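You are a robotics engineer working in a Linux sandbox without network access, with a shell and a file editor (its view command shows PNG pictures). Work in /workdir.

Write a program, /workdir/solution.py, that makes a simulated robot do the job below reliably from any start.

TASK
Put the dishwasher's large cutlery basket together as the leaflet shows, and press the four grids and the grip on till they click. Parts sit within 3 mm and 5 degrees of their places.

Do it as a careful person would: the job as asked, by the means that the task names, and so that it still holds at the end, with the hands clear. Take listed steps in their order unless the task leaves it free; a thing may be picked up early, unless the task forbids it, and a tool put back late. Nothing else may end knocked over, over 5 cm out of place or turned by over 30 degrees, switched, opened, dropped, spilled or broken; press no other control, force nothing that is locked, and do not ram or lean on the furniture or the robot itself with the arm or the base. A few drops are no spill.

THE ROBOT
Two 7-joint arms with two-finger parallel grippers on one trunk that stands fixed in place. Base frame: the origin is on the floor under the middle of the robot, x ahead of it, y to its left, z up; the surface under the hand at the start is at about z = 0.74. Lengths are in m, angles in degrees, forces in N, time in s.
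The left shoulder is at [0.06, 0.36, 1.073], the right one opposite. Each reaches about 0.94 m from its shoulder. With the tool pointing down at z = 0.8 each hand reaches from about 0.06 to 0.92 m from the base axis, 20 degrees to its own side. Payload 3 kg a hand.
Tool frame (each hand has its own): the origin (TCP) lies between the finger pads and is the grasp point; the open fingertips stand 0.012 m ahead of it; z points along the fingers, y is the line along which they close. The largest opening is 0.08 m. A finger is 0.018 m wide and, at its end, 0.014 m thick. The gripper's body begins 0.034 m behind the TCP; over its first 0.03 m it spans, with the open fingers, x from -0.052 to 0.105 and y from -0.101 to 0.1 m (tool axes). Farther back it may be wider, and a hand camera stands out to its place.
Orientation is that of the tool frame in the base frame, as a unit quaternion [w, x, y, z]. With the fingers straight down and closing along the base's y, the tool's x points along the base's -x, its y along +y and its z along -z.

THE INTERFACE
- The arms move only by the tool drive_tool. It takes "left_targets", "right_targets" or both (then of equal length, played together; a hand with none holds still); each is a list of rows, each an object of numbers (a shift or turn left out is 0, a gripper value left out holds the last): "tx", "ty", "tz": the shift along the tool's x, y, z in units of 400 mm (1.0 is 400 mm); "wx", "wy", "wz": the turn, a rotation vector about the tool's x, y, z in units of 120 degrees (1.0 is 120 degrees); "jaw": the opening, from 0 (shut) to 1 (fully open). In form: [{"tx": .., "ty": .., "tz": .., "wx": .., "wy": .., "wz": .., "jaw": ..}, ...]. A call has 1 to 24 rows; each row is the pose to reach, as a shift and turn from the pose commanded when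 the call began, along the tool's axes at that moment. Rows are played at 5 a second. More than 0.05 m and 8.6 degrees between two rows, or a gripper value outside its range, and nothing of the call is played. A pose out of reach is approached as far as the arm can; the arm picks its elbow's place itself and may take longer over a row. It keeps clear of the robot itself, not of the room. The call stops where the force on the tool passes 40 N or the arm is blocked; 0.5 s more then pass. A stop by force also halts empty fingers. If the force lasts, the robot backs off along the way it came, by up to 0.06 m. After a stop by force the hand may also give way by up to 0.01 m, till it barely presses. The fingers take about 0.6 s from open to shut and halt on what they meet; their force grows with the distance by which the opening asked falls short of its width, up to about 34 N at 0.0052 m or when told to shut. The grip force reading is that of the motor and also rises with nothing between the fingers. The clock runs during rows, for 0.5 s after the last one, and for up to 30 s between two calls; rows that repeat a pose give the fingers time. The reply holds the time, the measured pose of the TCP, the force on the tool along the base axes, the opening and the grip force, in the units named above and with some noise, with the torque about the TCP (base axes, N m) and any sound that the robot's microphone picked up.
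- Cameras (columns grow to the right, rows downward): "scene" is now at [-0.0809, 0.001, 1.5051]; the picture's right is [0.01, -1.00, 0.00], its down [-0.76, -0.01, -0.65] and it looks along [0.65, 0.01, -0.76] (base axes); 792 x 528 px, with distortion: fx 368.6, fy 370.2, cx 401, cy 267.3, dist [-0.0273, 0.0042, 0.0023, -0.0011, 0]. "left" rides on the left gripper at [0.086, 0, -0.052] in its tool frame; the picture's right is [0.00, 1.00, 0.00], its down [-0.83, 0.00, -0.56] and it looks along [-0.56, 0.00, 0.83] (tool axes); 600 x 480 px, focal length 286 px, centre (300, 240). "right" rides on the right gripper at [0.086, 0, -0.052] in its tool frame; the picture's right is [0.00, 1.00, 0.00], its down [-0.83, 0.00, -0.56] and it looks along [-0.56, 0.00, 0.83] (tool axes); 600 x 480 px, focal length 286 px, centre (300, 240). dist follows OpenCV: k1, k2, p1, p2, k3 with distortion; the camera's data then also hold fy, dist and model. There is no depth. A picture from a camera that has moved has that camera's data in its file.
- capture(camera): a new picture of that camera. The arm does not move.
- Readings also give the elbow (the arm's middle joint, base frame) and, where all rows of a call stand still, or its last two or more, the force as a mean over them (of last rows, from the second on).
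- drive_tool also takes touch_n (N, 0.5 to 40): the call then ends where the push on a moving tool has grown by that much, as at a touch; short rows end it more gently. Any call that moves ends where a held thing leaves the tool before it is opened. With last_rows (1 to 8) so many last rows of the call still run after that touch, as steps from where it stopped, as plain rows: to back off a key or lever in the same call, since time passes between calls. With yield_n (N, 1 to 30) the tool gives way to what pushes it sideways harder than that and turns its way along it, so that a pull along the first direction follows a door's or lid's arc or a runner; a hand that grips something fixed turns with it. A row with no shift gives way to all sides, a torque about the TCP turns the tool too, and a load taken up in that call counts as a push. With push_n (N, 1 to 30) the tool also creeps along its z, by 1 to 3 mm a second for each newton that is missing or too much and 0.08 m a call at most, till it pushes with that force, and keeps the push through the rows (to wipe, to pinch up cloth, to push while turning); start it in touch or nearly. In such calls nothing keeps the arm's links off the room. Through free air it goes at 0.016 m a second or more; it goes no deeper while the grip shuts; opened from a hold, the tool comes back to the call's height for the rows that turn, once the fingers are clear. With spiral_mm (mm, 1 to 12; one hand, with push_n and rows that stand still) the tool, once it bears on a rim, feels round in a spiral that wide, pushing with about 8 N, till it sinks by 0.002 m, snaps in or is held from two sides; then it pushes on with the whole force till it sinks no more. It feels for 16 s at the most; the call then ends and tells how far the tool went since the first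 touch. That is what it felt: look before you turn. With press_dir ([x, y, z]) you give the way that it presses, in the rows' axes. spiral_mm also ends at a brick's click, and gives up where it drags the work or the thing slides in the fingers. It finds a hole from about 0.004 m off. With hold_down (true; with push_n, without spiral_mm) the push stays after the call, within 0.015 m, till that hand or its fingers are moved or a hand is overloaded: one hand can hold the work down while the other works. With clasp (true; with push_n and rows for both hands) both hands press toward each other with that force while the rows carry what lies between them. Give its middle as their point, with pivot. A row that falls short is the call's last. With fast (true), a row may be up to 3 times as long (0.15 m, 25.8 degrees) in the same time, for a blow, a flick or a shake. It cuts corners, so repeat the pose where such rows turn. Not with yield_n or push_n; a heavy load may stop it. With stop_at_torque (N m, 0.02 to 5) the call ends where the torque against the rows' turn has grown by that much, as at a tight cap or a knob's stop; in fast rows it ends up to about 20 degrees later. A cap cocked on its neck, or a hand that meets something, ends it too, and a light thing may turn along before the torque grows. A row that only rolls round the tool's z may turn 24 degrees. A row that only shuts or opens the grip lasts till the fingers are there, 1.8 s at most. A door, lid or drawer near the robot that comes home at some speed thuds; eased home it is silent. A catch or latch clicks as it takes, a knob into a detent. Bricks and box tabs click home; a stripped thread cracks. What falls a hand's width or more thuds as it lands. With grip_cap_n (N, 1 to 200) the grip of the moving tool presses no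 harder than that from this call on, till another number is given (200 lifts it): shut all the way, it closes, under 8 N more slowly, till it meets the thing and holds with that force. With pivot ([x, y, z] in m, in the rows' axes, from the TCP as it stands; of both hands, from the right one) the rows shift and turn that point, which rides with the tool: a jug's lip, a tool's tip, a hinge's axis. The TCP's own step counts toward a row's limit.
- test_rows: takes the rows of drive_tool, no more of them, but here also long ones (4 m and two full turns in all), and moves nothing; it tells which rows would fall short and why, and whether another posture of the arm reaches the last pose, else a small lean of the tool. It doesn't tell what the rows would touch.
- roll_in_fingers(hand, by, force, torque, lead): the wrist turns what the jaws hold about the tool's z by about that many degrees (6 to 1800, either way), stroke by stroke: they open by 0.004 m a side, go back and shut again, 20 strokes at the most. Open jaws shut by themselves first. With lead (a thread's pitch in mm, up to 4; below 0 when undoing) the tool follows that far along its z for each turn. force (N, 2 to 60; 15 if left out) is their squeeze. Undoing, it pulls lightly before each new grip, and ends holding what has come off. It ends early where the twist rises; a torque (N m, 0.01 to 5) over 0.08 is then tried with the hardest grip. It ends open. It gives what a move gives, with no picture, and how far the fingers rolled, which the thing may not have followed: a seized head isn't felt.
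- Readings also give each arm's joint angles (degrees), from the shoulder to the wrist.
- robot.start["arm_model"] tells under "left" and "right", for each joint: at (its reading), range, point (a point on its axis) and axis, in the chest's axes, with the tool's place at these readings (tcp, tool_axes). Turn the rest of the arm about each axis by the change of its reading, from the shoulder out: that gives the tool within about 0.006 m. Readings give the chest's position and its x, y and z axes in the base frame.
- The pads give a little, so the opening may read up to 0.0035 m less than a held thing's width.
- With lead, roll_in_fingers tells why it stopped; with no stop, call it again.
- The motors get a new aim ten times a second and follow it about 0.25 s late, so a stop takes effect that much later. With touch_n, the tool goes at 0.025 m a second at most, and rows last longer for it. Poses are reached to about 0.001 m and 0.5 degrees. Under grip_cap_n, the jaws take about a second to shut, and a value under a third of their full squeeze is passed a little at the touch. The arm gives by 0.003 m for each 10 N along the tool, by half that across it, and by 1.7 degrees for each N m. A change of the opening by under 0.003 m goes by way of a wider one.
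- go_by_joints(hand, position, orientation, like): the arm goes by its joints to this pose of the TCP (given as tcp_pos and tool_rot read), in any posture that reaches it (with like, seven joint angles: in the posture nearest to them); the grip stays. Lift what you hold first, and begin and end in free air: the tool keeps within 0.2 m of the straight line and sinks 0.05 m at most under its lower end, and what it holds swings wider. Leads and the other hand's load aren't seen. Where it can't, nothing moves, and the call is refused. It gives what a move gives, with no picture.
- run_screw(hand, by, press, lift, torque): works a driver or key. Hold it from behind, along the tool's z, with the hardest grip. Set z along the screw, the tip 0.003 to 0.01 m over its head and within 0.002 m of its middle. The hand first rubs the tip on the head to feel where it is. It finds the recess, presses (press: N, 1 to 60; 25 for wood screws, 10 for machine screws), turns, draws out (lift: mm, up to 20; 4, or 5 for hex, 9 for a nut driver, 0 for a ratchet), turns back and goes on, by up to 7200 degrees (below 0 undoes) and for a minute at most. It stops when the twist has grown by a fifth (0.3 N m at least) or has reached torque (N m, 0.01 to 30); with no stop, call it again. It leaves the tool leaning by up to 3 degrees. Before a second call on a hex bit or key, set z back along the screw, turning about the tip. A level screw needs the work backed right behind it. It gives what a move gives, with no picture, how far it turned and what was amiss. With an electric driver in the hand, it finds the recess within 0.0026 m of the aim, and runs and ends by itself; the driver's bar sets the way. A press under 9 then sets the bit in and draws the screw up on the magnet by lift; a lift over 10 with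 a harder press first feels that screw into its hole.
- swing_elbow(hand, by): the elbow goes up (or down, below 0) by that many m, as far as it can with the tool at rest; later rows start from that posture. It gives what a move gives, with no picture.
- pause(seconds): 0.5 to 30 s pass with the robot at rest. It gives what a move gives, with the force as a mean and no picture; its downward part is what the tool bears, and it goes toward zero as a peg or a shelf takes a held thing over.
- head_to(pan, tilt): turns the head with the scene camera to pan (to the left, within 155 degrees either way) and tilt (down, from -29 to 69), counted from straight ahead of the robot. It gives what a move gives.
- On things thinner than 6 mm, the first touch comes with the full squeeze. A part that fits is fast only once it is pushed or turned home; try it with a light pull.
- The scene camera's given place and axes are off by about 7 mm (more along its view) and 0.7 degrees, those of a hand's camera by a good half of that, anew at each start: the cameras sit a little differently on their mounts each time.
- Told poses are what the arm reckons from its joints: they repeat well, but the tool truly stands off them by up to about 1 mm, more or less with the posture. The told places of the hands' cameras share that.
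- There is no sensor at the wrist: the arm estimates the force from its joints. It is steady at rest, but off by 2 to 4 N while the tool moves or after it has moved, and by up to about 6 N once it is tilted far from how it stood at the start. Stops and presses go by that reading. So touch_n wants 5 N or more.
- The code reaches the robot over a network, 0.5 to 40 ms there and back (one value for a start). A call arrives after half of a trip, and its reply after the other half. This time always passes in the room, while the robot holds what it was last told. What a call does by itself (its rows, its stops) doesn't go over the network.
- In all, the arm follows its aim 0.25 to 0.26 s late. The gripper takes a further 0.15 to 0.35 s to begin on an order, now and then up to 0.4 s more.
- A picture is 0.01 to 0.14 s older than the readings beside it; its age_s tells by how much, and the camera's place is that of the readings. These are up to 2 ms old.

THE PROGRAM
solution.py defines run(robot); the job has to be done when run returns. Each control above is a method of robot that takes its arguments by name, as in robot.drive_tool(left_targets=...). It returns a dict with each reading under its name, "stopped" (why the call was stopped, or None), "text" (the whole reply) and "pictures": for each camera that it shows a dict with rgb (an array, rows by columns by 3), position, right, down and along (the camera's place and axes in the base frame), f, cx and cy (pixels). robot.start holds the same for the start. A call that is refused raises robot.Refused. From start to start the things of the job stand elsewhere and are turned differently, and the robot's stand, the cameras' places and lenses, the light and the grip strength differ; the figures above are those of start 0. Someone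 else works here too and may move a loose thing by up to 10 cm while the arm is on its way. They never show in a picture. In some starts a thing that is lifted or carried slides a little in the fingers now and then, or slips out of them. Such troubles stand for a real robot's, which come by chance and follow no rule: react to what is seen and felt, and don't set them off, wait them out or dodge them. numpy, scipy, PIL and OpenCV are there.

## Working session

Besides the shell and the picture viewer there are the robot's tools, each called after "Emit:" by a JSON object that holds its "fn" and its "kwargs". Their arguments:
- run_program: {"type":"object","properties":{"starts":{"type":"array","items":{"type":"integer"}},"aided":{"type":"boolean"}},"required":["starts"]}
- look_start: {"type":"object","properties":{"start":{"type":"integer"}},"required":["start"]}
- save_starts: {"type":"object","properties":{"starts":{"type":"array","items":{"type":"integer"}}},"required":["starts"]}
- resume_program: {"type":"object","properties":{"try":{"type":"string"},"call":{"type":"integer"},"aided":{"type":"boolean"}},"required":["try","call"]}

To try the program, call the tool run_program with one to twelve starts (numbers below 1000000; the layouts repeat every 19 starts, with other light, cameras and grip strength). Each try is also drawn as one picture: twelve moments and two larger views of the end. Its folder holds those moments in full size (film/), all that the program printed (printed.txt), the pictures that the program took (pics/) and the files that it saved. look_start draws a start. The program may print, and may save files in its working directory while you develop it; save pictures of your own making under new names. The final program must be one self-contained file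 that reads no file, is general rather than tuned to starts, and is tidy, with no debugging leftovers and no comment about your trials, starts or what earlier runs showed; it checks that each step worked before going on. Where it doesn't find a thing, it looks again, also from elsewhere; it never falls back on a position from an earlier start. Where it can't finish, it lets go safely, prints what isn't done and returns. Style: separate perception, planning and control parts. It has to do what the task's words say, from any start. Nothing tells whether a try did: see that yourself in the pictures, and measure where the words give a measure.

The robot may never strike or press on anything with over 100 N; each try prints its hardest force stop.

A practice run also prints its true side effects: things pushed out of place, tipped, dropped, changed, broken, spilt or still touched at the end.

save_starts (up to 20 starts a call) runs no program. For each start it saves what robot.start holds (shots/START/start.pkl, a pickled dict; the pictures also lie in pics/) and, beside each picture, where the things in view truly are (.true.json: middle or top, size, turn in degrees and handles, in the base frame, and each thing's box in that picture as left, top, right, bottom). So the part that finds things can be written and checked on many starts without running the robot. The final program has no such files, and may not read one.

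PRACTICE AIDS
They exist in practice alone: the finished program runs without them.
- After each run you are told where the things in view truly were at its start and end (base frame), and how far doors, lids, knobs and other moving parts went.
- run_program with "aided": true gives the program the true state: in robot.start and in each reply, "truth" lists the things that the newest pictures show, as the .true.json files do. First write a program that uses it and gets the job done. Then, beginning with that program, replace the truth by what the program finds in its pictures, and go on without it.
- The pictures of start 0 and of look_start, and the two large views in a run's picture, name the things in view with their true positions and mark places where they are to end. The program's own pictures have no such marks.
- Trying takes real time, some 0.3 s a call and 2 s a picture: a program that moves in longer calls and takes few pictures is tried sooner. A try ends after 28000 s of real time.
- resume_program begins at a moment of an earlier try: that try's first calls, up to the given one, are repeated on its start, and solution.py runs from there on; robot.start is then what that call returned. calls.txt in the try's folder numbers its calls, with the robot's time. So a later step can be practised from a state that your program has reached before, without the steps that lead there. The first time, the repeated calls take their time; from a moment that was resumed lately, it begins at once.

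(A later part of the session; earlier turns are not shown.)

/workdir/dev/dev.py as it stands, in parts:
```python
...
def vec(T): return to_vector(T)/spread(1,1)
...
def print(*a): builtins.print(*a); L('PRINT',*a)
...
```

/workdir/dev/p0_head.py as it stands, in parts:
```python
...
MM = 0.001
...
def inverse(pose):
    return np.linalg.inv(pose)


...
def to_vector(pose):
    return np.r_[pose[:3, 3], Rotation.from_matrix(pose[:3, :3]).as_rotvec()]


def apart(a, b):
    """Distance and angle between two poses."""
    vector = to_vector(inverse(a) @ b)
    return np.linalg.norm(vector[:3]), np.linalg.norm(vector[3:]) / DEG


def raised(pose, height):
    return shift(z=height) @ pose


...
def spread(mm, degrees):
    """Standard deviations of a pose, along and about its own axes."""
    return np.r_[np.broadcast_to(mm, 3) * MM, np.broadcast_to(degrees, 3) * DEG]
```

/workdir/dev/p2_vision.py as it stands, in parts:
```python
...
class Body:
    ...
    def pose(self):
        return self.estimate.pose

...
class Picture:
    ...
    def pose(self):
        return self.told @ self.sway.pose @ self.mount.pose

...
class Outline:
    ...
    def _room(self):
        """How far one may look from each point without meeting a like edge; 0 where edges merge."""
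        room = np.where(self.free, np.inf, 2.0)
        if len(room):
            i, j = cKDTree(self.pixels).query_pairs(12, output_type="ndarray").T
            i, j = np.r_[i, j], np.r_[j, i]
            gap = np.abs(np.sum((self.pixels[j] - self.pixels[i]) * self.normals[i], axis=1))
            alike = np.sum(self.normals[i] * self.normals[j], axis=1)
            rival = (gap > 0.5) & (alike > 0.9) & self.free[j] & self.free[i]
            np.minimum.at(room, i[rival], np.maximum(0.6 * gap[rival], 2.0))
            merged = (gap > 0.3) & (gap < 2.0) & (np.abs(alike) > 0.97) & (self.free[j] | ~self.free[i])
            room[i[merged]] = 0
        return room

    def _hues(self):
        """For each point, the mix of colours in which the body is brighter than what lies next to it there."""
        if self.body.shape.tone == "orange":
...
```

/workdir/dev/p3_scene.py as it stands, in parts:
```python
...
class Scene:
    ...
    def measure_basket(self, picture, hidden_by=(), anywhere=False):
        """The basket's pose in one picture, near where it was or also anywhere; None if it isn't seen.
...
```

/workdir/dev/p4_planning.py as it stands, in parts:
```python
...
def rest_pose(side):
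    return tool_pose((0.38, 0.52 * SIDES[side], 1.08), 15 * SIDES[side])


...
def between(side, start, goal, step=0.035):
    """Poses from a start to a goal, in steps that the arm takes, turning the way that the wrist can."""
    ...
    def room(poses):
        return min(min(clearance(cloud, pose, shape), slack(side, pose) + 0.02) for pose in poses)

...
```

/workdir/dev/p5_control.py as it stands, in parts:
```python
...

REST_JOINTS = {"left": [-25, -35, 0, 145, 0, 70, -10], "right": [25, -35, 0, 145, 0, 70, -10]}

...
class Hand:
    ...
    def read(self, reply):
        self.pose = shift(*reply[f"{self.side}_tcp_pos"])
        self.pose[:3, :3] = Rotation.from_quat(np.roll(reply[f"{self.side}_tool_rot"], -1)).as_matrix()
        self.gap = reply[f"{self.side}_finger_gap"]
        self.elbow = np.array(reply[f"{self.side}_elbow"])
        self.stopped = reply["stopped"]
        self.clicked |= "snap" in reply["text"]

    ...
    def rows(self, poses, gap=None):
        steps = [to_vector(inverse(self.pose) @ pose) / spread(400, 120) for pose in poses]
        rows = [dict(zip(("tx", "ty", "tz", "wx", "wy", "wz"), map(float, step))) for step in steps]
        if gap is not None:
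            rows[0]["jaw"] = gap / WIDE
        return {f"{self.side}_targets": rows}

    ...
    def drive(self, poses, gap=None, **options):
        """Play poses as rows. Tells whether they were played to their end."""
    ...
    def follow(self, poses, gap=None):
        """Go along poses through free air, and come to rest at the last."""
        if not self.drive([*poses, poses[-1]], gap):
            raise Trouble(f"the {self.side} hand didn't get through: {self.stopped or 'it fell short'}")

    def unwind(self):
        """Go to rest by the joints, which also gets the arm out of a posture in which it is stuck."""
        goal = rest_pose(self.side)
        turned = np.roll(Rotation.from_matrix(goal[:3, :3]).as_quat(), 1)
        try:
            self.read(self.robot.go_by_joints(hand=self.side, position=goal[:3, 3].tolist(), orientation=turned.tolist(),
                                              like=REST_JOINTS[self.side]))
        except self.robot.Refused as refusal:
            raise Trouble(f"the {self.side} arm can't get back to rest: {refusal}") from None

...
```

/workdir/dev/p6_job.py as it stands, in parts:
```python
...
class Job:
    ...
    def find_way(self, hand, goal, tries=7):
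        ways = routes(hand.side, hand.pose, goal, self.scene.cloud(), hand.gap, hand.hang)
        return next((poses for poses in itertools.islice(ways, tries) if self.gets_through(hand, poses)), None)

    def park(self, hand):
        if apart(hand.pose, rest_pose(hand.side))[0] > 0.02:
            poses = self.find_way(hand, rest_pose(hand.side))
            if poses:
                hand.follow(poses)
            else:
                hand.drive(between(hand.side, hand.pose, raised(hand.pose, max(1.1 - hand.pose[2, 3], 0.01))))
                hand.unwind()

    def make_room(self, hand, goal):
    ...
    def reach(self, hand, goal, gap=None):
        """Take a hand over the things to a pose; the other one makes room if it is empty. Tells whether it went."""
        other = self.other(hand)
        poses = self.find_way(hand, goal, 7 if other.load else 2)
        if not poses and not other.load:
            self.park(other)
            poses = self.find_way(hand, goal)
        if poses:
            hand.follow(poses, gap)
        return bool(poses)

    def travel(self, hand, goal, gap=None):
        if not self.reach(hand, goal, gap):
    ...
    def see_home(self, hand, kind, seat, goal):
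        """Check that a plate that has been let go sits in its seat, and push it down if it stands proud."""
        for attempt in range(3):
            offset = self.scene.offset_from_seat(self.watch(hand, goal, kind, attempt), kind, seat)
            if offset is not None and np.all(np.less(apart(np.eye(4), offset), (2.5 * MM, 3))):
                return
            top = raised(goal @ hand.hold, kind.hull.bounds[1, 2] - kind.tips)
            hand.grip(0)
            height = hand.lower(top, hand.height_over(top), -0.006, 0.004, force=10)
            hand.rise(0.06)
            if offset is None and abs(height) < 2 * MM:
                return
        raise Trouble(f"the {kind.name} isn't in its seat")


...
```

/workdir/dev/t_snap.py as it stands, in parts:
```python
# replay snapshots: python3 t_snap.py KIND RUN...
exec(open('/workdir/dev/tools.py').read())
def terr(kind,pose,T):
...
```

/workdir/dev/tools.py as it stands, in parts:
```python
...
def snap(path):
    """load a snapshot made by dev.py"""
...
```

```bash
cd /workdir/dev; cat dev.py tools.py mk.sh sm.sh par.sh; ls /workdir /workdir/dev
```

```text
# ---- dev harness ----
import pickle, time, io, traceback, builtins
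np.set_printoptions(precision=2,suppress=True,linewidth=200)
_log=open('log.txt','w'); _st=dict(n=0,t=0,truth=None,pics=0); _t0=time.time()
def vec(T): return to_vector(T)/spread(1,1)
def L(*a): builtins.print(*a,file=_log,flush=True)
def print(*a): builtins.print(*a); L('PRINT',*a)
_G={n:v for n,v in list(globals().items()) if isinstance(v,Kind)}
_G.update({n+'.'+a:getattr(v,a) for n,v in list(_G.items()) for a in ('shape','hull')}); _G['PALM']=PALM; _G['KNUCKLES']=KNUCKLES
_IDS={id(v):n for n,v in _G.items()}
def _flat(o):
    if isinstance(o,Picture): return ('Picture',{k:_flat(v) for k,v in o.__dict__.items() if k!='_layers'})
    if id(o) in _IDS: return ('G',_IDS[id(o)])
    if id(o) in _st.setdefault('rgb',{}): return ('rgb',_st['rgb'][id(o)][0])
    if isinstance(o,_Robot): return None
    if type(o).__name__ in ('Scene','Thing','Estimate','Body','Shape','Hand','Job'): return (type(o).__name__,{**{k:_flat(v) for k,v in o.__dict__.items()},'_id':id(o)})
    if isinstance(o,(list,tuple)): return ('list',[_flat(v) for v in o])
    if isinstance(o,dict): return ('dict',{k:_flat(v) for k,v in o.items()})
    return o
class _Robot:
    def __init__(s,r): s.r=r; s.start=r.start; s.Refused=r.Refused
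    def __getattr__(s,name):
        def call(**k):
            _st['n']+=1
            try: r=getattr(s.r,name)(**k)
            except s.Refused as e: L('   %d REFUSED'%_st['n'],name,e); raise
            if name=='capture':
                c=k['camera']; a=r['pictures'][c]['rgb']; _st.setdefault('rgb',{})[id(a)]=('%03d_%s'%(_st['n'],c),a); _st['pics']+=1; cv2.imwrite('c%03d_%s.png'%(_st['n'],c),a[...,::-1],[cv2.IMWRITE_PNG_COMPRESSION,1])
                if r.get('truth'): _st['truth']=r['truth']; pickle.dump(r['truth'],open('truth%03d.pkl'%_st['n'],'wb'))
                L('   %d pic %s'%(_st['n'],c),*[l for l in r['text'].split('\n') if 'heard' in l])
            elif name=='test_rows':
                if 'fall short' in r['text']: L('   %d test'%_st['n'],r['text'][:170])
            else:
                side='left' if 'left_targets' in k or k.get('hand')=='left' else 'right'
                extra=[l for l in r['text'].split('\n') if not l.startswith(('left_','right_','time','chest','head pan','truth')) and 'joints allow' not in l]
                q=shift(*r[side+'_tcp_pos']); q[:3,:3]=Rotation.from_quat(np.roll(r[side+'_tool_rot'],-1)).as_matrix()
                L('   %d %s t=%.0f n=%d p=%s y=%.0f l=%.0f F=%s g=%.1f %s'%(_st['n'],side[0] if name=='drive_tool' else name,r['time'],len(k.get(side+'_targets',())),np.round(q[:3,3]*1000,1),heading(side,q)[0],lean_of(q@DOWN),np.round(r[side+'_contact_force']),r[side+'_finger_gap']*1000,'T%g'%k['touch_n'] if 'touch_n' in k else ''),*[e[:150] for e in extra],*([r[side+'_joint angles']] if apart(q,rest_pose(side))[0]<.01 else []))
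                _st['t']=r['time']
            return r
        return call
_NAMES={'basket':'large','handle wall':'handle wall','divider':'small','grid':'spoon','grip':'handle grip'}
def _err(kind,pose):
    c=apply(pose,kind.shape.bounds.mean(0)); T=[o for o in _st['truth'] or () if o['name'].startswith(_NAMES.get(kind.name,'?')) and 'centre' in o]
    if not T: return ''
    o=min(T,key=lambda o:np.linalg.norm(c-o['centre']))
    return 'err %s %.1f'%(np.round((c-o['centre'])*1000,1),(yaw_of(pose)-o.get('yaw',0)+90)%180-90)
def _d(t): return '%s %s yaw %.1f lean %.1f %s'%(t.kind.name,np.round(t.pose[:3,3]*1000,1),yaw_of(t.pose),lean_of(t.pose),_err(t.kind,t.pose))
_fit=fit; _last=[]
def fit(pictures,bodies,*a):
    o=_fit(pictures,bodies,*a); _last[:]=[b for b in bodies if b.estimate.sigma is not None]; return o
_track=track
def track(pictures,kind,pose,*a,**k):
    b=_track(pictures,kind,pose,*a,**k); L('      track',kind.name,vec(inverse(pose)@b.pose),'%.2f/%.2f/%d'%(b.support,b.weakest,b.count)); return b
def _wrap(name,show):
    f=getattr(Scene,name)
    def g(self,*a):
        pickle.dump(_flat([name,self,*a]),open('s%03d_%s%s.pkl'%(_st['n'],name,'_'+a[1].name.split()[-1] if name=='detect' else ''),'wb')); t=time.process_time()
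        r=f(self,*a); L('  >',name,'%.1fs'%(time.process_time()-t),show(self,r,*a)); return r
    setattr(Scene,name,g)
def _q(): return ' '.join('%.2f/%.2f/%d'%(b.support,b.weakest,b.count) for b in _last)
_wrap('detect',lambda s,r,p,k:k.name+''.join('\n        '+_d(t) for t in r))
_wrap('confirm',lambda s,r,t,p:'%s %s'%(r,_d(t)))
_wrap('calibrate',lambda s,r,m,p:'%s %s %s %s'%(r,vec(m.pose),_q(),_d(s.basket)))
_wrap('gauge',lambda s,r,p,t,tool:'%s %s sway %s\n        %s\n        %s'%(r is not None,_q(),vec(p[-1].sway.pose),_d(s.basket),_d(t)))
_wrap('measure_leaflet',lambda s,r,p:s.leaflet and _d(s.leaflet))
_mb=Scene.measure_basket
def _measure_basket(s,p,*a,**k):
    if s.basket is None: pickle.dump(_flat(['measure_basket',s,p]),open('s%03d_measure_basket.pkl'%_st['n'],'wb'))
    return _mb(s,p,*a,**k)
Scene.measure_basket=_measure_basket
_wrap('offset_from_seat',lambda s,r,*a:None if r is None else vec(r))
_fp=Job.fit_part
def _fit_part(self,kind,seat):
    L('== step',len(self.scene.fitted),kind.name,'call',_st['n'],'real %.0f cpu %.0f'%(time.time()-_t0,time.process_time())); pickle.dump(_flat(self),open('job%03d.pkl'%_st['n'],'wb')); _fp(self,kind,seat)
Job.fit_part=_fit_part
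_en=Job.enter
def _enter(hand,tool,*a):
    L('  > enter correction',vec(inverse(raised(tool,hand.height_over(tool)))@hand.pose)); r=_en(hand,tool,*a); L('  > enter',hand.load.name,r,vec(inverse(tool)@hand.pose))
    if not r: _st['blocked']=_st.get('blocked',0)+1
    return r
Job.enter=staticmethod(_enter)
def run(robot):
    try: Job(_Robot(robot)).run()
    except Exception: print(traceback.format_exc()[-900:])
    print('calls %d pics %d sim %.0f real %.0f cpu %.0f blocked %d'%(_st['n'],_st['pics'],_st['t'],time.time()-_t0,time.process_time(),_st.get('blocked',0)))
import pickle,glob,sys,os,time
_d=os.path.dirname(os.path.abspath(__file__))
for _f in sorted(glob.glob(_d+'/p[0-9]_*.py')): exec(compile(open(_f).read(),_f,'exec'))
np.set_printoptions(precision=2,suppress=True,linewidth=170)
def load(f): return pickle.load(open(f,'rb'))
def vec(T): return to_vector(T)/spread(1,1)
def overlay(outlines,pic,sc=3,gam=0.6,crop=True,pad=15):
    im=(255*(pic.rgb[...,::-1]/255.)**gam).astype(np.uint8)
    im=cv2.resize(im,None,fx=sc,fy=sc,interpolation=cv2.INTER_CUBIC); allp=[]
    for o in outlines:
        if o.picture is not pic: continue
        o.locate(); m=o.left_over if hasattr(o,'left_over') else np.zeros(len(o.index)); w=getattr(o,'weights',np.ones(len(m)))
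        for p,mm,ww in zip(o.pixels[o.room>0],m[o.room>0],w[o.room>0]):
            c=(0,255,0) if abs(mm)<0.6 and ww>0.2 else ((0,0,255) if ww>0.2 else (255,128,0))
            q=((p+0.5)*sc-0.5)*16
            cv2.circle(im,(int(q[0]),int(q[1])),16,c,-1,cv2.LINE_AA,4)
        allp.append(o.pixels)
    if crop and allp and len(np.concatenate(allp)):
        a=np.concatenate(allp); lo=np.maximum((a.min(0)-pad)*sc,0).astype(int); hi=((a.max(0)+pad)*sc).astype(int)
        im=im[lo[1]:hi[1],lo[0]:hi[0]]
    return np.ascontiguousarray(im[::-1,::-1])
def tile(ims,cols,out=None):
    rows=[]
    for i in range(0,len(ims),cols):
        r=ims[i:i+cols]; h=max(a.shape[0] for a in r)
        rows.append(np.hstack([np.pad(a,((0,h-a.shape[0]),(0,4),(0,0))) for a in r]))
    w=max(a.shape[1] for a in rows)
    m=np.vstack([np.pad(a,((0,4),(0,w-a.shape[1]),(0,0))) for a in rows])
    if out: cv2.imwrite('/workdir/pics/'+out+'.png',m)
    return m
def rect(pic,T,u,v,w,ur,vr,ppm=8,gam=0.6,tick=10):
    """rectify onto the plane: axis u horizontally, v vertically (up), third coordinate w (mm)"""
    U=np.arange(ur[0],ur[1],1/ppm);V=np.arange(vr[1],vr[0],-1/ppm)
    P=np.full((len(V),len(U),3),float(w));P[...,u]=U[None];P[...,v]=V[:,None]
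    px=pic.project(apply(T,P.reshape(-1,3)*MM))[0].reshape(len(V),len(U),2)
    raw=sample(pic.rgb.astype(np.float32),px).clip(0,255)
    im=np.ascontiguousarray((255*(raw[...,::-1]/255.)**gam).astype(np.uint8))
    for a in range(int(np.ceil(ur[0])),int(ur[1])+1):
        x=int(round((a-ur[0])*ppm)); cv2.line(im,(x,0),(x,12 if a%5==0 else 5),(0,255,255),1)
        if a%tick==0: cv2.putText(im,str(a),(x-8,24),0,0.4,(0,255,255),1)
    for a in range(int(np.ceil(vr[0])),int(vr[1])+1):
        y=int(round((vr[1]-a)*ppm)); cv2.line(im,(0,y),(12 if a%5==0 else 5,y),(0,255,255),1)
        if a%tick==0: cv2.putText(im,str(a),(14,y+4),0,0.4,(0,255,255),1)
    return im
def edges_along(pic,T,a,b,avg,n=9,thr=3,tone='white'):
    """edges met on the segment a..b (mm), averaged over +-avg"""
    a,b,avg=map(lambda q:np.array(q,float),(a,b,avg)); L=np.linalg.norm(b-a); s=np.arange(0,L,0.05)
    P=a+s[None,:,None]*(b-a)/L+np.linspace(-1,1,n)[:,None,None]*avg
    px=pic.project(apply(T,P.reshape(-1,3)*MM))[0].reshape(n,len(s),2)
    from scipy.ndimage import gaussian_filter1d
    from scipy.signal import find_peaks
    pr=sample(pic.layer(tone),px).mean(0)[:,None]; g=gaussian_filter1d(pr,4,axis=0,order=1)*20
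    m=np.sqrt((g**2).mean(1)); k=int(np.argmax(abs(b-a)))
    return ' '.join('%.2f%s'%(a[k]+s[i]*(b-a)[k]/L,'+' if g[i].sum()>0 else '-') for i in find_peaks(m,height=thr,prominence=thr/2)[0])

def tune(make,par,steps,pics,bodies,others=(),rounds=2):
    def loss(par):
        S=make(**par); bs=[Body(S,b.pose,b.sigma) for b in bodies]
        outs=fit(pics,bs+list(others),(2,1.5))
        r=np.concatenate([o.left_over[o.weights>0.2] for o in outs])
        return np.mean(r**2/(r**2+0.3**2)),bs
    best,bs=loss(par); print('start',round(best,4))
    for r in range(rounds):
        for k in steps:
            for sg in (1,-1):
                while True:
                    q=dict(par); q[k]=round(q[k]+sg*steps[k],3); l,b2=loss(q)
                    if l<best-1e-4: best,par,bodies=l,q,b2
                    else: break
        print(round(best,4),par)
    return par
def rundir(i): return '/workdir/runs/%s_start%d/'%('010' if i<12 else '011',i)
def survey_pic(i,n):
    d=load(rundir(i)+n+'.pkl'); p=Picture(d['pic'],Estimate(np.eye(4)),[Body(fingers(.08),Estimate(d['pose']))]); p.truth=d['truth']; return p
def truths(i):
    out={}
    for n in ('r0','l0','l1','r1'):
        for o in load(rundir(i)+n+'.pkl')['truth']:
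            if 'yaw' in o: out[o['name'],tuple(o['centre'])]=o
    return list(out.values())
NAMES={'basket':'large','handle wall':'handle wall','divider':'small','grid':'spoon','grip':'handle grip','leaflet':'cutlery basket leaf'}
def tpose(o):
    if o['name'].startswith('cutlery basket leaf'): return shift(*o['centre'][:2],.744)@turn('z',o['yaw'])@shift(0,-.097)@LEAFLET_LEAN
    return shift(o['centre'][0],o['centre'][1],o['centre'][2]-o['size'][2]/2)@turn('z',o['yaw'])
def true_poses(T,kind): return [tpose(o) for o in T if o['name'].startswith(NAMES[kind.name])]
def bgr(p,g=.7): return np.ascontiguousarray((255*(p.rgb[::-1,::-1,::-1]/255.)**g).astype(np.uint8))
def snap(path):
    """load a snapshot made by dev.py"""
    path=path if path.startswith('/') else glob.glob('/workdir/runs/'+path+'*')[0]
    d=os.path.dirname(path); seen={}
    def un(o):
        if not isinstance(o,tuple): return o
        t,v=o
        if t=='G': return eval(v)
        if t=='rgb': return np.ascontiguousarray(cv2.imread(d+'/c'+v+'.png')[...,::-1])
        if t=='list': return [un(x) for x in v]
        if t=='dict': return {k:un(x) for k,x in v.items()}
        if v.get('_id') in seen: return seen[v['_id']]
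        x=object.__new__(globals()[t])
        if '_id' in v: seen[v['_id']]=x
        x.__dict__.update({k:un(y) for k,y in v.items()})
        if t=='Picture': x._layers={}
        return x
    return un(load(path))
def show(pics,bodies,out,sc=2,cols=2,crop=True):
    outs=[]
    for p in pics:
        for b in bodies:
            if getattr(b,'show',True):
                o=Outline(p,b,bodies); o.match(1.5); o.left_over=o.misses(); outs.append(o)
    tile([overlay(outs,p,sc,crop=crop) for p in pics],cols,out)
def regauge(f,sc=4,pad=25,what='part'):
    _,S,pics,part,tool=snap(f); p0=part.pose; b=S.gauge(pics,part,tool)
    hb=part.body(); bb=S.basket.body(); sc_=S.screens(S.basket); outs=[]
    for p in pics:
        for body in ([hb] if what=='part' else [bb]):
            o=Outline(p,body,[hb,bb,*sc_]); o.match(1.5); o.left_over=o.misses(); outs.append(o)
    return [overlay(outs,p,sc,pad=pad) for p in pics],S,part,tool,b
#!/bin/bash
# mk.sh extra...: solution.py = p*.py + extras
cd /workdir/dev; cat p[0-9]_*.py "$@" > ../solution.py; python3 -c "compile(open('/workdir/solution.py').read(),'s','exec')"
#!/bin/bash
# summary of a run's log
grep -E 'PRINT|== step|> enter [a-z ]*(True|False)|calibrate|offset_from|> confirm.*False|> gauge.*False|REFUSED|heard: [^s]|left the|out of reach|limit' /workdir/runs/$1/log.txt | cut -c1-${2:-150}
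#!/bin/bash
export OMP_NUM_THREADS=1 OPENBLAS_NUM_THREADS=1
(python3 $1 0 1 2 3 4 5 6 7 8 9 > /tmp/a.txt 2>&1 &  python3 $1 10 11 12 13 14 15 16 17 18 > /tmp/b.txt 2>&1; wait); cat /tmp/a.txt /tmp/b.txt
/workdir:
dev
pics
runs
shots
solution.py
start0
truths.txt

/workdir/dev:
base.py
c0.py
dev.py
e1.py
e2.py
e3.py
e4.py
e5.py
e6.py
e7.py
e8.py
g1.pkl
g1.py
g2.pkl
g2.py
g3.pkl
g3.py
g4.pkl
g4.py
g5.py
g6.py
leaf
log.py
mk.sh
old3
p0_head.py
p1_shapes.py
p2_vision.py
p3_scene.py
p4_planning.py
p5_control.py
p6_job.py
par.sh
show.py
sm.sh
t_bask.py
t_bask2.py
t_conf.py
t_det.py
t_leaf.py
t_plan.py
t_rank.py
t_search.py
t_snap.py
tools.py
```

```bash
cd /workdir/runs; ls; for r in 015_start29 015_start33 015_start21; do echo $r; grep -E '\]$' $r/log.txt | grep -E '^ +[0-9]+ [lr] ' | sed -E 's/^ +([0-9]+ [lr]).*(\[[^[]*\])$/\1 \2/' | tr '\n' ';'; echo; done; grep -h ' test ' 015_start29/log.txt | cut -c1-170 | head -20
```

```text
002_start1
003_start0
004_start0
005_start0
006_start0
007_start0
008_start0
009_start0
010_start0
010_start1
010_start10
010_start11
010_start2
010_start3
010_start4
010_start5
010_start6
010_start7
010_start8
010_start9
011_start12
011_start13
011_start14
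011_start15
011_start16
011_start17
011_start18
012_start0
013_start0
014_start1
014_start10
014_start12
015_start21
015_start23
015_start27
015_start29
015_start31
015_start33
015_start29
2 l [-9.1, -36.0, -15.8, 150.3, -10.0, 64.9, -3.0];4 r [-11.9, -35.6, -13.4, 150.4, -8.7, 64.9, -4.3];10 r [-12.2, -35.6, -13.3, 150.5, -8.1, 64.4, -4.5];21 l [-9.0, -35.7, -16.1, 150.2, -10.2, 64.7, -3.2];41 r [-29.5, -35.4, 2.9, 150.9, 1.9, 64.5, -12.9];93 r [-27.4, -34.7, 0.7, 150.4, 0.5, 64.3, -12.0];111 l [55.9, -82.8, -56.1, 143.8, -57.8, 103.2, 40.4];223 l [6.9, -39.5, -29.7, 149.3, -20.1, 67.9, 6.0];247 l [8.4, -40.7, -31.2, 149.7, -21.4, 68.1, 7.3];271 l [7.5, -40.6, -30.8, 150.2, -20.9, 67.6, 6.3];278 r [-18.4, -35.1, -7.4, 150.5, -4.9, 64.4, -7.4];341 l [-4.6, -36.8, -19.8, 149.8, -12.8, 66.0, -0.3];354 l [-6.4, -36.6, -18.5, 150.3, -11.7, 65.0, -1.5];356 r [-54.8, -39.0, 25.6, 149.7, 16.8, 67.4, -26.1];
015_start33
2 l [-12.3, -35.5, -12.9, 150.3, -8.4, 64.9, -4.4];4 r [-8.1, -36.5, -16.8, 150.5, -10.8, 64.9, -2.2];22 r [-28.3, -34.6, 1.4, 150.9, 1.2, 63.6, -12.8];31 l [-12.4, -35.0, -12.9, 150.0, -8.2, 64.7, -4.8];51 r [-51.2, -37.8, 22.2, 150.7, 15.2, 65.4, -24.6];79 l [9.3, -41.3, -32.4, 149.8, -22.1, 67.9, 7.3];132 r [-146.2, 56.7, 130.3, 147.4, -40.5, 79.8, 24.0];189 r [-146.0, 56.8, 130.1, 147.3, -40.5, 80.0, 24.0];221 l [26.8, -50.2, -45.7, 147.9, -34.2, 75.3, 18.2];249 l [25.8, -49.4, -44.5, 147.8, -33.4, 75.0, 18.1];278 r [-58.8, -39.6, 28.7, 149.9, 19.6, 67.5, -28.7];371 l [3.8, -39.5, -27.3, 150.2, -18.5, 66.9, 4.6];373 r [-55.3, -37.9, 25.8, 149.7, 17.4, 66.3, -26.9];
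015_start21
2 l [-8.9, -36.0, -16.1, 150.2, -10.2, 65.1, -2.7];4 r [-10.7, -35.8, -14.6, 150.4, -9.1, 64.8, -3.8];25 r [-29.7, -34.8, 3.0, 150.2, 1.8, 64.4, -13.1];77 r [-26.6, -34.8, 0.0, 150.5, 0.0, 64.3, -11.7];183 l [113.1, 42.8, -144.3, 149.4, 25.1, 69.4, -33.6];207 l [105.6, 47.3, -138.7, 149.0, 30.6, 72.6, -38.3];253 l [105.3, 46.9, -138.4, 148.6, 30.6, 72.8, -38.5];295 l [98.9, 51.6, -133.8, 148.2, 35.6, 75.9, -42.8];297 r [-16.6, -35.8, -9.2, 150.9, -5.9, 64.3, -6.5];
   59 test left hand would fall short: row 15, 16 (row 15: joint 1 at its end (1 is at the shoulder); short by 0.028 m and 1.0 degrees; another posture of the arm reaches
   60 test left hand would fall short: row 16, 17, 18, 19, 20 (row 16: joint 1 at its end (1 is at the shoulder); short by 0.009 m and 0.0 degrees; another posture of the
   61 test left hand would fall short: row 15, 16 (row 15: joint 1 at its end (1 is at the shoulder); short by 0.028 m and 1.0 degrees; another posture of the arm reaches
   62 test left hand would fall short: row 16, 17, 18, 19, 20 (row 16: joint 1 at its end (1 is at the shoulder); short by 0.009 m and 0.0 degrees; another posture of the
   90 test left hand would fall short: row 18, 19, 20 (row 18: joint 1 at its end (1 is at the shoulder); short by 0.018 m and 4.0 degrees; another posture of the arm rea
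   91 test left hand would fall short: row 10, 11, 12 (row 10: joint 1 at its end (1 is at the shoulder); short by 0.026 m and 6.0 degrees; another posture of the arm rea
   94 test left hand would fall short: row 18, 19, 20 (row 18: joint 1 at its end (1 is at the shoulder); short by 0.018 m and 4.0 degrees; another posture of the arm rea
   95 test left hand would fall short: row 10, 11, 12 (row 10: joint 1 at its end (1 is at the shoulder); short by 0.026 m and 6.0 degrees; another posture of the arm rea
   96 test left hand would fall short: row 12, 13 (row 12: joint 1 at its end (1 is at the shoulder); short by 0.028 m and 0.0 degrees; another posture of the arm reaches
   97 test left hand would fall short: row 13, 14, 15 (row 13: joint 1 at its end (1 is at the shoulder); short by 0.036 m and 0.0 degrees; another posture of the arm rea
   101 test left hand would fall short: row 1, 2, 3 (row 1: joint 1 at its end (1 is at the shoulder); short by 0.027 m and 0.0 degrees; another posture of the arm reache
   102 test left hand would fall short: row 1, 2, 3, 4, 5, 6, 7 (row 1: joint 1 at its end (1 is at the shoulder); short by 0.023 m and 0.0 degrees; another posture of th
   103 test left hand would fall short: row 1, 2, 3 (row 1: joint 1 at its end (1 is at the shoulder); short by 0.027 m and 0.0 degrees; another posture of the arm reache
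   104 test left hand would fall short: row 1, 2, 3, 4, 5, 6, 7 (row 1: joint 1 at its end (1 is at the shoulder); short by 0.023 m and 0.0 degrees; another posture of th
   105 test left hand would fall short: row 7, 8, 9 (row 7: joint 1 at its end (1 is at the shoulder); short by 0.027 m and 0.0 degrees; another posture of the arm reache
   106 test left hand would fall short: row 1, 2, 8, 9, 10, 11, 12, 13 (row 1: joint 1 at its end (1 is at the shoulder); short by 0.023 m and 0.0 degrees; another postur
   107 test left hand would fall short: row 11, 12, 13 (row 11: joint 1 at its end (1 is at the shoulder); short by 0.022 m and 0.0 degrees; another posture of the arm re
   108 test left hand would fall short: row 1, 2, 13, 14, 15, 16, 17 (row 1: joint 1 at its end (1 is at the shoulder); short by 0.023 m and 0.0 degrees; another posture 
   109 test left hand would fall short: row 20, 21 (row 20: joint 1 at its end (1 is at the shoulder); short by 0.02 m and 1.0 degrees; another posture of the arm reaches
```

View /workdir/start0/pics/000_scene.png

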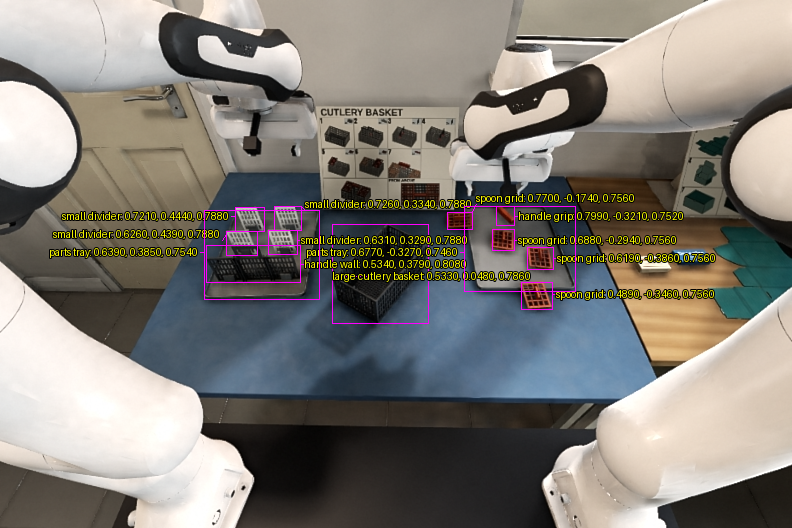

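```bash
cd /workdir/runs; grep -n -B12 -A25 'left the tool' 015_start33/log.txt | cut -c1-190; ls 015_start33 | grep -v -E '^(c|s|truth|job)[0-9]'; head -c 2500 /workdir/truths.txt
```

```text
424-   302 r t=596 n=11 p=[ 669.  -251.   941.7] y=30 l=5 F=[-1. -1. -1.] g=80.0 
425-   303 pic right
426-      track grid [ 0.67  0.05  1.85  0.36 -0.2   0.2 ] 0.92/0.92/345
427-  > confirm 0.4s True grid [ 755.4 -201.5  742.9] yaw 82.6 lean 1.7 err [ 0.1  1.3 -1.6] -0.4
428-   305 r t=598 n=9 p=[ 755.2 -201.9  828.4] y=83 l=2 F=[-1.  0. -0.] g=80.0 
429-   306 pic right
430-      track grid [-0.32  0.89  1.22 -0.1   0.25 -0.03] 0.88/0.88/669
431-  > confirm 0.8s True grid [ 754.5 -201.7  744.1] yaw 82.5 lean 1.6 err [-0.8  1.1 -0.4] -0.5
432-   308 r t=600 n=2 p=[ 754.  -201.6  815.5] y=83 l=2 F=[ 0. -1.  1.] g=24.8 
433-   309 r t=603 n=9 p=[ 753.9 -202.3  769.6] y=82 l=1 F=[ 0. -1. -0.] g=24.8 T8
434-   310 r t=604 n=1 p=[ 753.9 -202.2  769.6] y=82 l=1 F=[ 0. -1. -0.] g=4.3 
435-   311 r t=605 n=3 p=[ 753.7 -202.1  810.2] y=82 l=1 F=[-0.  0. -1.] g=4.3 
436:   313 r t=609 n=21 p=[458.1  -0.1 863. ] y=-0 l=0 F=[-1.  1. -0.] g=0.0  heard: thud stopped in row 20 (right hand): the held thing left the tool; the commanded pose is now the measured
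437-PRINT Trying again: the grid slipped out of the right hand.
438-== step 8 grid call 313 real 1103 cpu 260
439-   315 r t=613 n=15 p=[ 435.1 -381.1 1063.3] y=0 l=10 F=[-0. -1. -1.] g=79.7 
440-   316 pic right
441-  > detect 0.4s grid
442-        grid [514.9 -36.8 741.3] yaw 9.3 lean 1.0 err [-0.9 -2.7  1.8] 0.3
443-   318 l t=616 n=12 p=[439.4  26.7 942.1] y=-40 l=5 F=[-1.  1. -0.] g=79.7 
444-   319 pic left
445-      track grid [ 1.7   2.03 -3.59  0.19 -0.85  0.12] 0.93/0.93/349
446-  > confirm 0.4s True grid [516.2 -34.6 737.7] yaw 9.4 lean 0.5 err [ 0.2 -0.5 -1.8] 0.4
447-   321 l t=619 n=9 p=[515.7 -35.1 823.1] y=9 l=0 F=[-1.  2.  1.] g=79.7 
448-   322 pic left
449-      track grid [ 0.21 -0.24 -0.06  0.27 -0.46 -0.04] 0.92/0.89/694
450-  > confirm 0.8s True grid [516.5 -34.8 737.6] yaw 9.4 lean 0.6 err [ 0.3 -0.8 -1.9] 0.4
451-   324 l t=621 n=2 p=[516.1 -34.2 809.7] y=9 l=1 F=[1. 2. 0.] g=24.8 
452-   325 l t=624 n=9 p=[516.  -35.  763.1] y=10 l=1 F=[-1.  2.  1.] g=24.8 T8
453-   326 l t=625 n=1 p=[516.1 -35.  763.1] y=10 l=0 F=[-1.  2.  1.] g=4.3 
454-   327 l t=626 n=3 p=[516.  -34.5 803.1] y=10 l=0 F=[-0.  2.  1.] g=4.3 
455-   329 l t=631 n=21 p=[616.3 261.7 917.7] y=-93 l=1 F=[0. 1. 0.] g=4.3 
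456-   331 r t=635 n=15 p=[477.9  95.3 977.1] y=50 l=35 F=[-1. -0. -0.] g=79.7 
457-   332 pic right
458-   333 pic left
459-      track basket [ 0.13  0.08 -0.41  0.52  0.15  0.32] 0.65/0.65/265
460-      track basket [-4.31  3.03  1.25  0.26  1.1   0.88] 0.63/0.63/313
461-      track basket [12.24 -0.59 -0.34  0.44 -0.05  4.88] 0.38/0.38/165
calls.txt
film
film.png
log.txt
pics
printed.txt
solution.py
--- 0
   large cutlery  [0.533, 0.048, 0.786] [0.224, 0.128, 0.092] -33.0 0 [0.74, 0.832] 
   handle wall    [0.534, 0.379, 0.808] [0.217, 0.014, 0.128] -87.0 0 [0.744, 0.872] 
   small divider  [0.626, 0.439, 0.788] [0.058, 0.003, 0.088] -87.0 0 [0.744, 0.832] 
   small divider  [0.631, 0.329, 0.788] [0.058, 0.003, 0.088] -87.0 0 [0.744, 0.832] 
   small divider  [0.721, 0.444, 0.788] [0.058, 0.003, 0.088] -87.0 0 [0.744, 0.832] 
   small divider  [0.726, 0.334, 0.788] [0.058, 0.003, 0.088] -87.0 0 [0.744, 0.832] 
   spoon grid     [0.77, -0.174, 0.756] [0.074, 0.061, 0.025] -93.0 6 [0.739, 0.773] 
   spoon grid     [0.688, -0.294, 0.756] [0.074, 0.061, 0.025] 169.0 0 [0.744, 0.769] 
   spoon grid     [0.619, -0.386, 0.756] [0.074, 0.061, 0.025] -7.0 0 [0.744, 0.769] 
   spoon grid     [0.489, -0.346, 0.756] [0.074, 0.061, 0.025] 5.0 6 [0.739, 0.773] 
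   handle grip    [0.799, -0.321, 0.752] [0.072, 0.014, 0.016] 29.0 0 [0.744, 0.76] 
   parts tray     [0.677, -0.327, 0.746] [0.26, 0.33, 0.013] -89.0 0 [0.74, 0.753] 
   parts tray     [0.639, 0.385, 0.754] [0.26, 0.33, 0.028] -87.0 0 [0.74, 0.768] 
--- 1
   large cutlery  [0.536, 0.075, 0.786] [0.224, 0.128, 0.092] 9.0 0 [0.74, 0.832] 
   handle wall    [0.527, 0.416, 0.808] [0.217, 0.014, 0.128] -97.0 0 [0.744, 0.872] 
   small divider  [0.628, 0.459, 0.788] [0.058, 0.003, 0.088] -97.0 0 [0.744, 0.832] 
   small divider  [0.615, 0.35, 0.788] [0.058, 0.003, 0.088] -97.0 0 [0.744, 0.832] 
   small divider  [0.722, 0.448, 0.788] [0.058, 0.003, 0.088] -97.0 0 [0.744, 0.832] 
   small divider  [0.709, 0.339, 0.788] [0.058, 0.003, 0.088] -97.0 0 [0.744, 0.832] 
   spoon grid     [0.752, -0.173, 0.755] [0.074, 0.061, 0.025] 60.0 5 [0.739, 0.772] 
   spoon grid     [0.612, -0.077, 0.752] [0.074, 0.061, 0.025] 98.0 0 [0.74, 0.765] 
   spoon grid     [0.775, -0.385, 0.757] [0.074, 0.061, 0.025] 119.0 2 [0.744, 0.771] 
   spoon grid     [0.454, -0.242, 0.755] [0.074, 0.061, 0.025] 135.0 5 [0.739, 0.772] 
   handle grip    [0.889, -0.24, 0.748] [0.072, 0.014, 0.016] -111.0 0 [0.74, 0.756] 
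   parts tray     [0.653, -0.337, 0.746] [0.26, 0.33, 0.013] -93.0 0 [0.74, 0.753] 
   parts tray     [0.631, 0.404, 0.754] [0.26, 0.33, 0.028] -97.0 0 [0.74, 0.768] 
--- 2
   large cutlery  [0.62, -0.025, 0.786] [0.224, 0.128, 0.092] -161.0 0 [0.74, 0.832] 
   handle wall    [0.522, 0.283, 0.808] [0.217, 0.014, 0.128] -85.0 0 [0.744, 0.872] 
   small divider  [0.612, 0.346, 0.788] [0.058, 0.003, 0.088] -85.0 0 [0.744, 0.832] 
   
```

```bash
cd /workdir/dev; mkdir -p old4; cp p*.py dev.py old4/; python3 - <<'E'
import re
def sub(f,a,b):
    s=open(f).read(); assert s.count(a)==1,(f,a,s.count(a)); open(f,'w').write(s.replace(a,b))
sub('p2_vision.py','''            room[i[merged]] = 0
        return room
''','''            room[i[merged]] = 0
            firsts = np.unique(self.pixels.round() @ (1, 4096), return_index=True)[1]
            room[np.setdiff1d(np.arange(len(room)), firsts)] = 0        # a pixel counts only once
        return room
''')
sub('p5_control.py','''REST_JOINTS = {"left": [-25, -35, 0, 145, 0, 70, -10], "right": [25, -35, 0, 145, 0, 70, -10]}''','''REST_JOINTS = [-27, -35, 0, 150, 0, 64, -12]''')
sub('p5_control.py','like=REST_JOINTS[self.side]','like=REST_JOINTS')
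sub('p5_control.py','''        self.stopped = reply["stopped"]
''','''        self.twisted = abs(reply[f"{self.side}_joint angles"][2]) > 35
        self.stopped = reply["stopped"]
''')
sub('p5_control.py','''        steps = [to_vector(inverse(self.pose) @ pose) / spread(400, 120) for pose in poses]
        rows = [dict(zip(("tx", "ty", "tz", "wx", "wy", "wz"), map(float, step))) for step in steps]
''','''        steps = np.array([to_vector(inverse(self.pose) @ pose) for pose in poses])
        for last, step in zip(steps[:, 3:], steps[1:, 3:]):
            if np.linalg.norm(step - last) > np.pi:       # past half a circle, keep turning the same way round
                step *= 1 - 2 * np.pi / np.linalg.norm(step)
        rows = [dict(zip(("tx", "ty", "tz", "wx", "wy", "wz"), step.tolist())) for step in steps / spread(400, 120)]
''')
sub('p6_job.py','''        if apart(hand.pose, rest_pose(hand.side))[0] > 0.02:
            poses = self.find_way(hand, rest_pose(hand.side))
            if poses:
                hand.follow(poses)
            else:
                hand.drive(between(hand.side, hand.pose, raised(hand.pose, max(1.1 - hand.pose[2, 3], 0.01))))
                hand.unwind()
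''','''        def at_rest():
            return apart(hand.pose, rest_pose(hand.side))[0] < 0.02

        if not at_rest():
            way = self.find_way(hand, rest_pose(hand.side))
            hand.drive(way or between(hand.side, hand.pose, raised(hand.pose, max(1.1 - hand.pose[2, 3], 0.01))))
        if hand.twisted or not at_rest():
            hand.unwind()
''')
sub('p6_job.py','''            poses = self.find_way(hand, goal)
        if poses:
''','''            poses = self.find_way(hand, goal)
        if not poses and hand.twisted:
            self.park(hand)
            poses = self.find_way(hand, goal)
        if poses:
''')
sub('p6_job.py','''            if offset is None and abs(height) < 2 * MM:
''','''            if abs(height) < 2 * MM and (offset is None or np.all(np.less(apart(np.eye(4), offset), (4 * MM, 4)))):
''')
sub('dev.py','''*([r[side+'_joint angles']] if apart(q,rest_pose(side))[0]<.01 else []))''','''np.round(r[side+'_joint angles'])[[0,1,2,4,5]].astype(int))''')
E
cat > /tmp/t.py <<'E'
exec(open('/workdir/dev/tools.py').read().replace("os.path.dirname(os.path.abspath(__file__))","'/workdir/dev'"))
_,S,p=snap('015_start33/s008')
b=S.measure_basket(p,anywhere=True); print(None if b is None else vec(b))
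E
python3 /tmp/t.py; cat t_snap.py t_det.py | head -70; (./par.sh t_det.py | tail -30)
```

```text
None
# replay snapshots: python3 t_snap.py KIND RUN...
exec(open('/workdir/dev/tools.py').read())
def terr(kind,pose,T):
    c=apply(pose,kind.shape.bounds.mean(0)); T=[o for o in T if o['name'].startswith(NAMES[kind.name]) and 'centre' in o and 'yaw' in o]
    if not T: return None
    o=min(T,key=lambda o:np.linalg.norm(c-o['centre']))
    return np.r_[(c-o['centre'])*1000,(yaw_of(pose)-o['yaw']+90)%180-90]
_fit=fit; _last=[]
def fit(pictures,bodies,*a):
    o=_fit(pictures,bodies,*a); _last[:]=[b for b in bodies if b.estimate.sigma is not None]; return o
_track=track; _tr=[]
def track(*a,**k):
    b=_track(*a,**k); _tr.append(b); return b
def q(bs): return ' '.join('%.2f/%.2f/%d'%(b.support,b.weakest,b.count) for b in bs)
def f1(a): return '['+' '.join('%4.1f'%x for x in a)+']'
what=sys.argv[1]
for run in sys.argv[2:]:
    for f in sorted(glob.glob('/workdir/runs/%s/s*_%s*.pkl'%(run,what)) if '/' not in run else glob.glob('/workdir/runs/%s*_%s*.pkl'%(run,what))):
        name,S,*a=snap(f); n=os.path.basename(f)[1:4]; d=os.path.dirname(f); _tr.clear(); t=time.time()
        T=load(d+'/truth%s.pkl'%n) if os.path.exists(d+'/truth%s.pkl'%n) else None
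        if name=='calibrate':
            r=S.calibrate(*a); s='%s %s | %s | %s %s'%(r,f1(vec(a[0].pose)),q(_tr),q(_last),f1(terr(BASKET,S.basket.pose,T)) if T else '')
        if name=='confirm':
            r=S.confirm(*a); s='%s %s %s %s'%(r,a[0].kind.name,q(_tr),f1(terr(a[0].kind,a[0].pose,T)) if T else '')
        if name=='gauge':
            p0=a[1].pose; r=S.gauge(*a); s='%s %s %s moved %s'%(r is not None,a[1].kind.name[-7:],q(_last),f1(vec(inverse(p0)@a[1].pose)[[0,2,4]]))
            if T and r is not None:
                e=terr(a[1].kind,a[1].pose,T)-terr(BASKET,r,T); e[:3]=a[1].pose[:3,:3].T@e[:3]; s+=' rel err '+f1(e)
        if name=='offset_from_seat':
            r=S.offset_from_seat(*a); s=str(None if r is None else f1(vec(r)))
        print(os.path.basename(d)[-7:],n,'%.1fs'%(time.time()-t),s,flush=True)
from tools import *
_ff=fitted_from; Q={}
def fitted_from(*a):
    b=_ff(*a); Q[id(b.pose)]=b; return b
import tools; tools.fitted_from=fitted_from
for i in map(int,sys.argv[1:]):
    T=truths(i); S=Scene(); P={n:survey_pic(i,n) for n in ('r0','l0','r1')}; out=[]; t=time.time()
    for kind,n,N in ((LEAFLET,'r1',1),(BASKET,'r1',1),(WALL,'l0',1),(DIVIDER,'l0',4),(GRID,'r0',4),(GRIP,'r0',1)):
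        f=S.detect(P[n],kind); tp=true_poses(T,kind) if kind is not LEAFLET else [load('/workdir/dev/leaf/leaf%d.pkl'%i)]
        txt=kind.name.split()[-1][:4]+':'
        for x in f[:N+1]:
            e=min(np.linalg.norm((x.pose-q)[:2,3])+.001*abs((yaw_of(x.pose)-yaw_of(q)+90)%180-90) for q in tp); b=Q[id(x.pose)]
            txt+=' %s%d/%d'%('' if e<.02 else 'X',b.support*100,b.count)
        out.append(txt)
        if kind is LEAFLET: S.leaflet=f[0] if f else None
        elif kind is BASKET: S.basket=f[0] if f else Thing(BASKET,tp[0])
        elif kind is GRID: S.loose=f[:N]
    print(i,'%.0fs'%(time.time()-t),*out,flush=True)
0 29s leaf: 100/81 X58/60 bask: 90/777 wall: 50/428 divi: 80/313 82/290 72/251 83/194 X47/163 grid: 100/366 100/178 98/178 grip: X90/78 X71/71
1 31s leaf: 100/86 X63/71 bask: 87/753 wall: 67/562 divi: 87/305 74/289 95/216 74/247 grid: 99/365 100/179 100/134 100/123 grip: 86/74
2 29s leaf: 86/79 bask: 74/323 wall: 51/322 divi: 85/303 79/271 80/266 79/251 X46/169 grid: 99/365 99/315 95/223 grip: X99/103
3 28s leaf: 97/90 bask: 84/561 wall: 63/500 divi: 78/272 78/270 80/172 78/175 X56/185 grid: 99/277 100/182 100/180 100/178 grip: 94/81
4 34s leaf: X81/73 X54/58 bask: 67/310 wall: 61/419 divi: 79/299 90/253 81/259 73/239 X58/213 grid: 97/358 100/181 97/172 grip: 100/130
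5 30s leaf: 100/87 X56/61 bask: 87/795 wall: 71/562 divi: 88/255 81/268 78/263 91/197 X71/224 grid: 100/180 100/178 100/176 100/170 grip: 98/71
6 26s leaf: 100/110 bask: 88/568 wall: 78/666 divi: 73/251 81/218 82/183 69/154 grid: 99/360 99/258 100/177 100/141 grip: X93/94
7 22s leaf: 94/89 bask: 78/508 wall: 70/578 divi: 77/275 75/252 84/194 76/167 X59/207 grid: 100/279 100/180 100/179 grip: 100/109 X90/67
8 23s leaf: 87/80 X56/54 bask: 76/287 wall: 81/607 divi: 95/210 80/245 74/257 81/176 X66/146 grid: 98/350 98/277 98/178 grip: 93/98 X83/62
9 25s leaf: 100/80 X63/55 bask: 79/443 wall: 68/509 divi: 74/249 X61/210 75/168 75/167 X60/194 grid: 99/177 99/177 98/121 grip: 100/113 X82/75
10 29s leaf: 74/73 X48/51 bask: wall: 78/557 divi: 79/273 X70/237 75/196 81/175 X57/213 grid: 92/301 89/298 82/209 grip: 96/95 X89/77
11 32s leaf: 100/85 X57/65 bask: 76/649 wall: 73/611 divi: 80/289 78/278 95/218 88/221 X54/182 grid: 95/351 97/313 94/169 100/126 grip: X89/65
12 31s leaf: 88/60 X70/48 bask: wall: 73/445 divi: 82/289 81/262 70/232 80/170 X51/175 grid: 99/278 100/181 grip: 92/91 X84/83
13 35s leaf: 96/86 X64/47 bask: 86/573 wall: 76/565 divi: 82/298 85/285 87/199 71/241 X72/225 grid: 99/252 100/180 100/179 100/126 grip: 100/79
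14 36s leaf: 100/75 X83/56 bask: 62/270 wall: 63/466 divi: 84/207 X68/220 67/225 77/182 74/154 grid: 98/237 100/181 100/177 100/127 grip: 100/121
15 29s leaf: 100/79 X67/57 bask: 80/390 wall: 75/567 divi: 80/284 80/194 X65/223 X53/185 grid: 100/234 100/214 100/179 grip: 94/79
16 27s leaf: X100/87 bask: 88/710 wall: 64/450 divi: 85/225 85/182 63/218 X77/169 66/177 grid: 98/359 94/200 100/178 99/132 grip: 93/105
17 27s leaf: 98/78 X65/55 bask: 67/555 wall: 63/391 divi: 85/281 82/274 77/266 76/241 X60/199 grid: 96/241 87/197 98/151 99/138 grip: 90/73
18 24s leaf: 100/85 bask: 91/737 wall: 83/698 divi: 91/248 95/238 72/286 76/258 grid: 100/310 99/177 100/175 100/127 grip: 94/85
```

```bash
cd /workdir/dev; ./mk.sh dev.py
```

```text
(no output)
```

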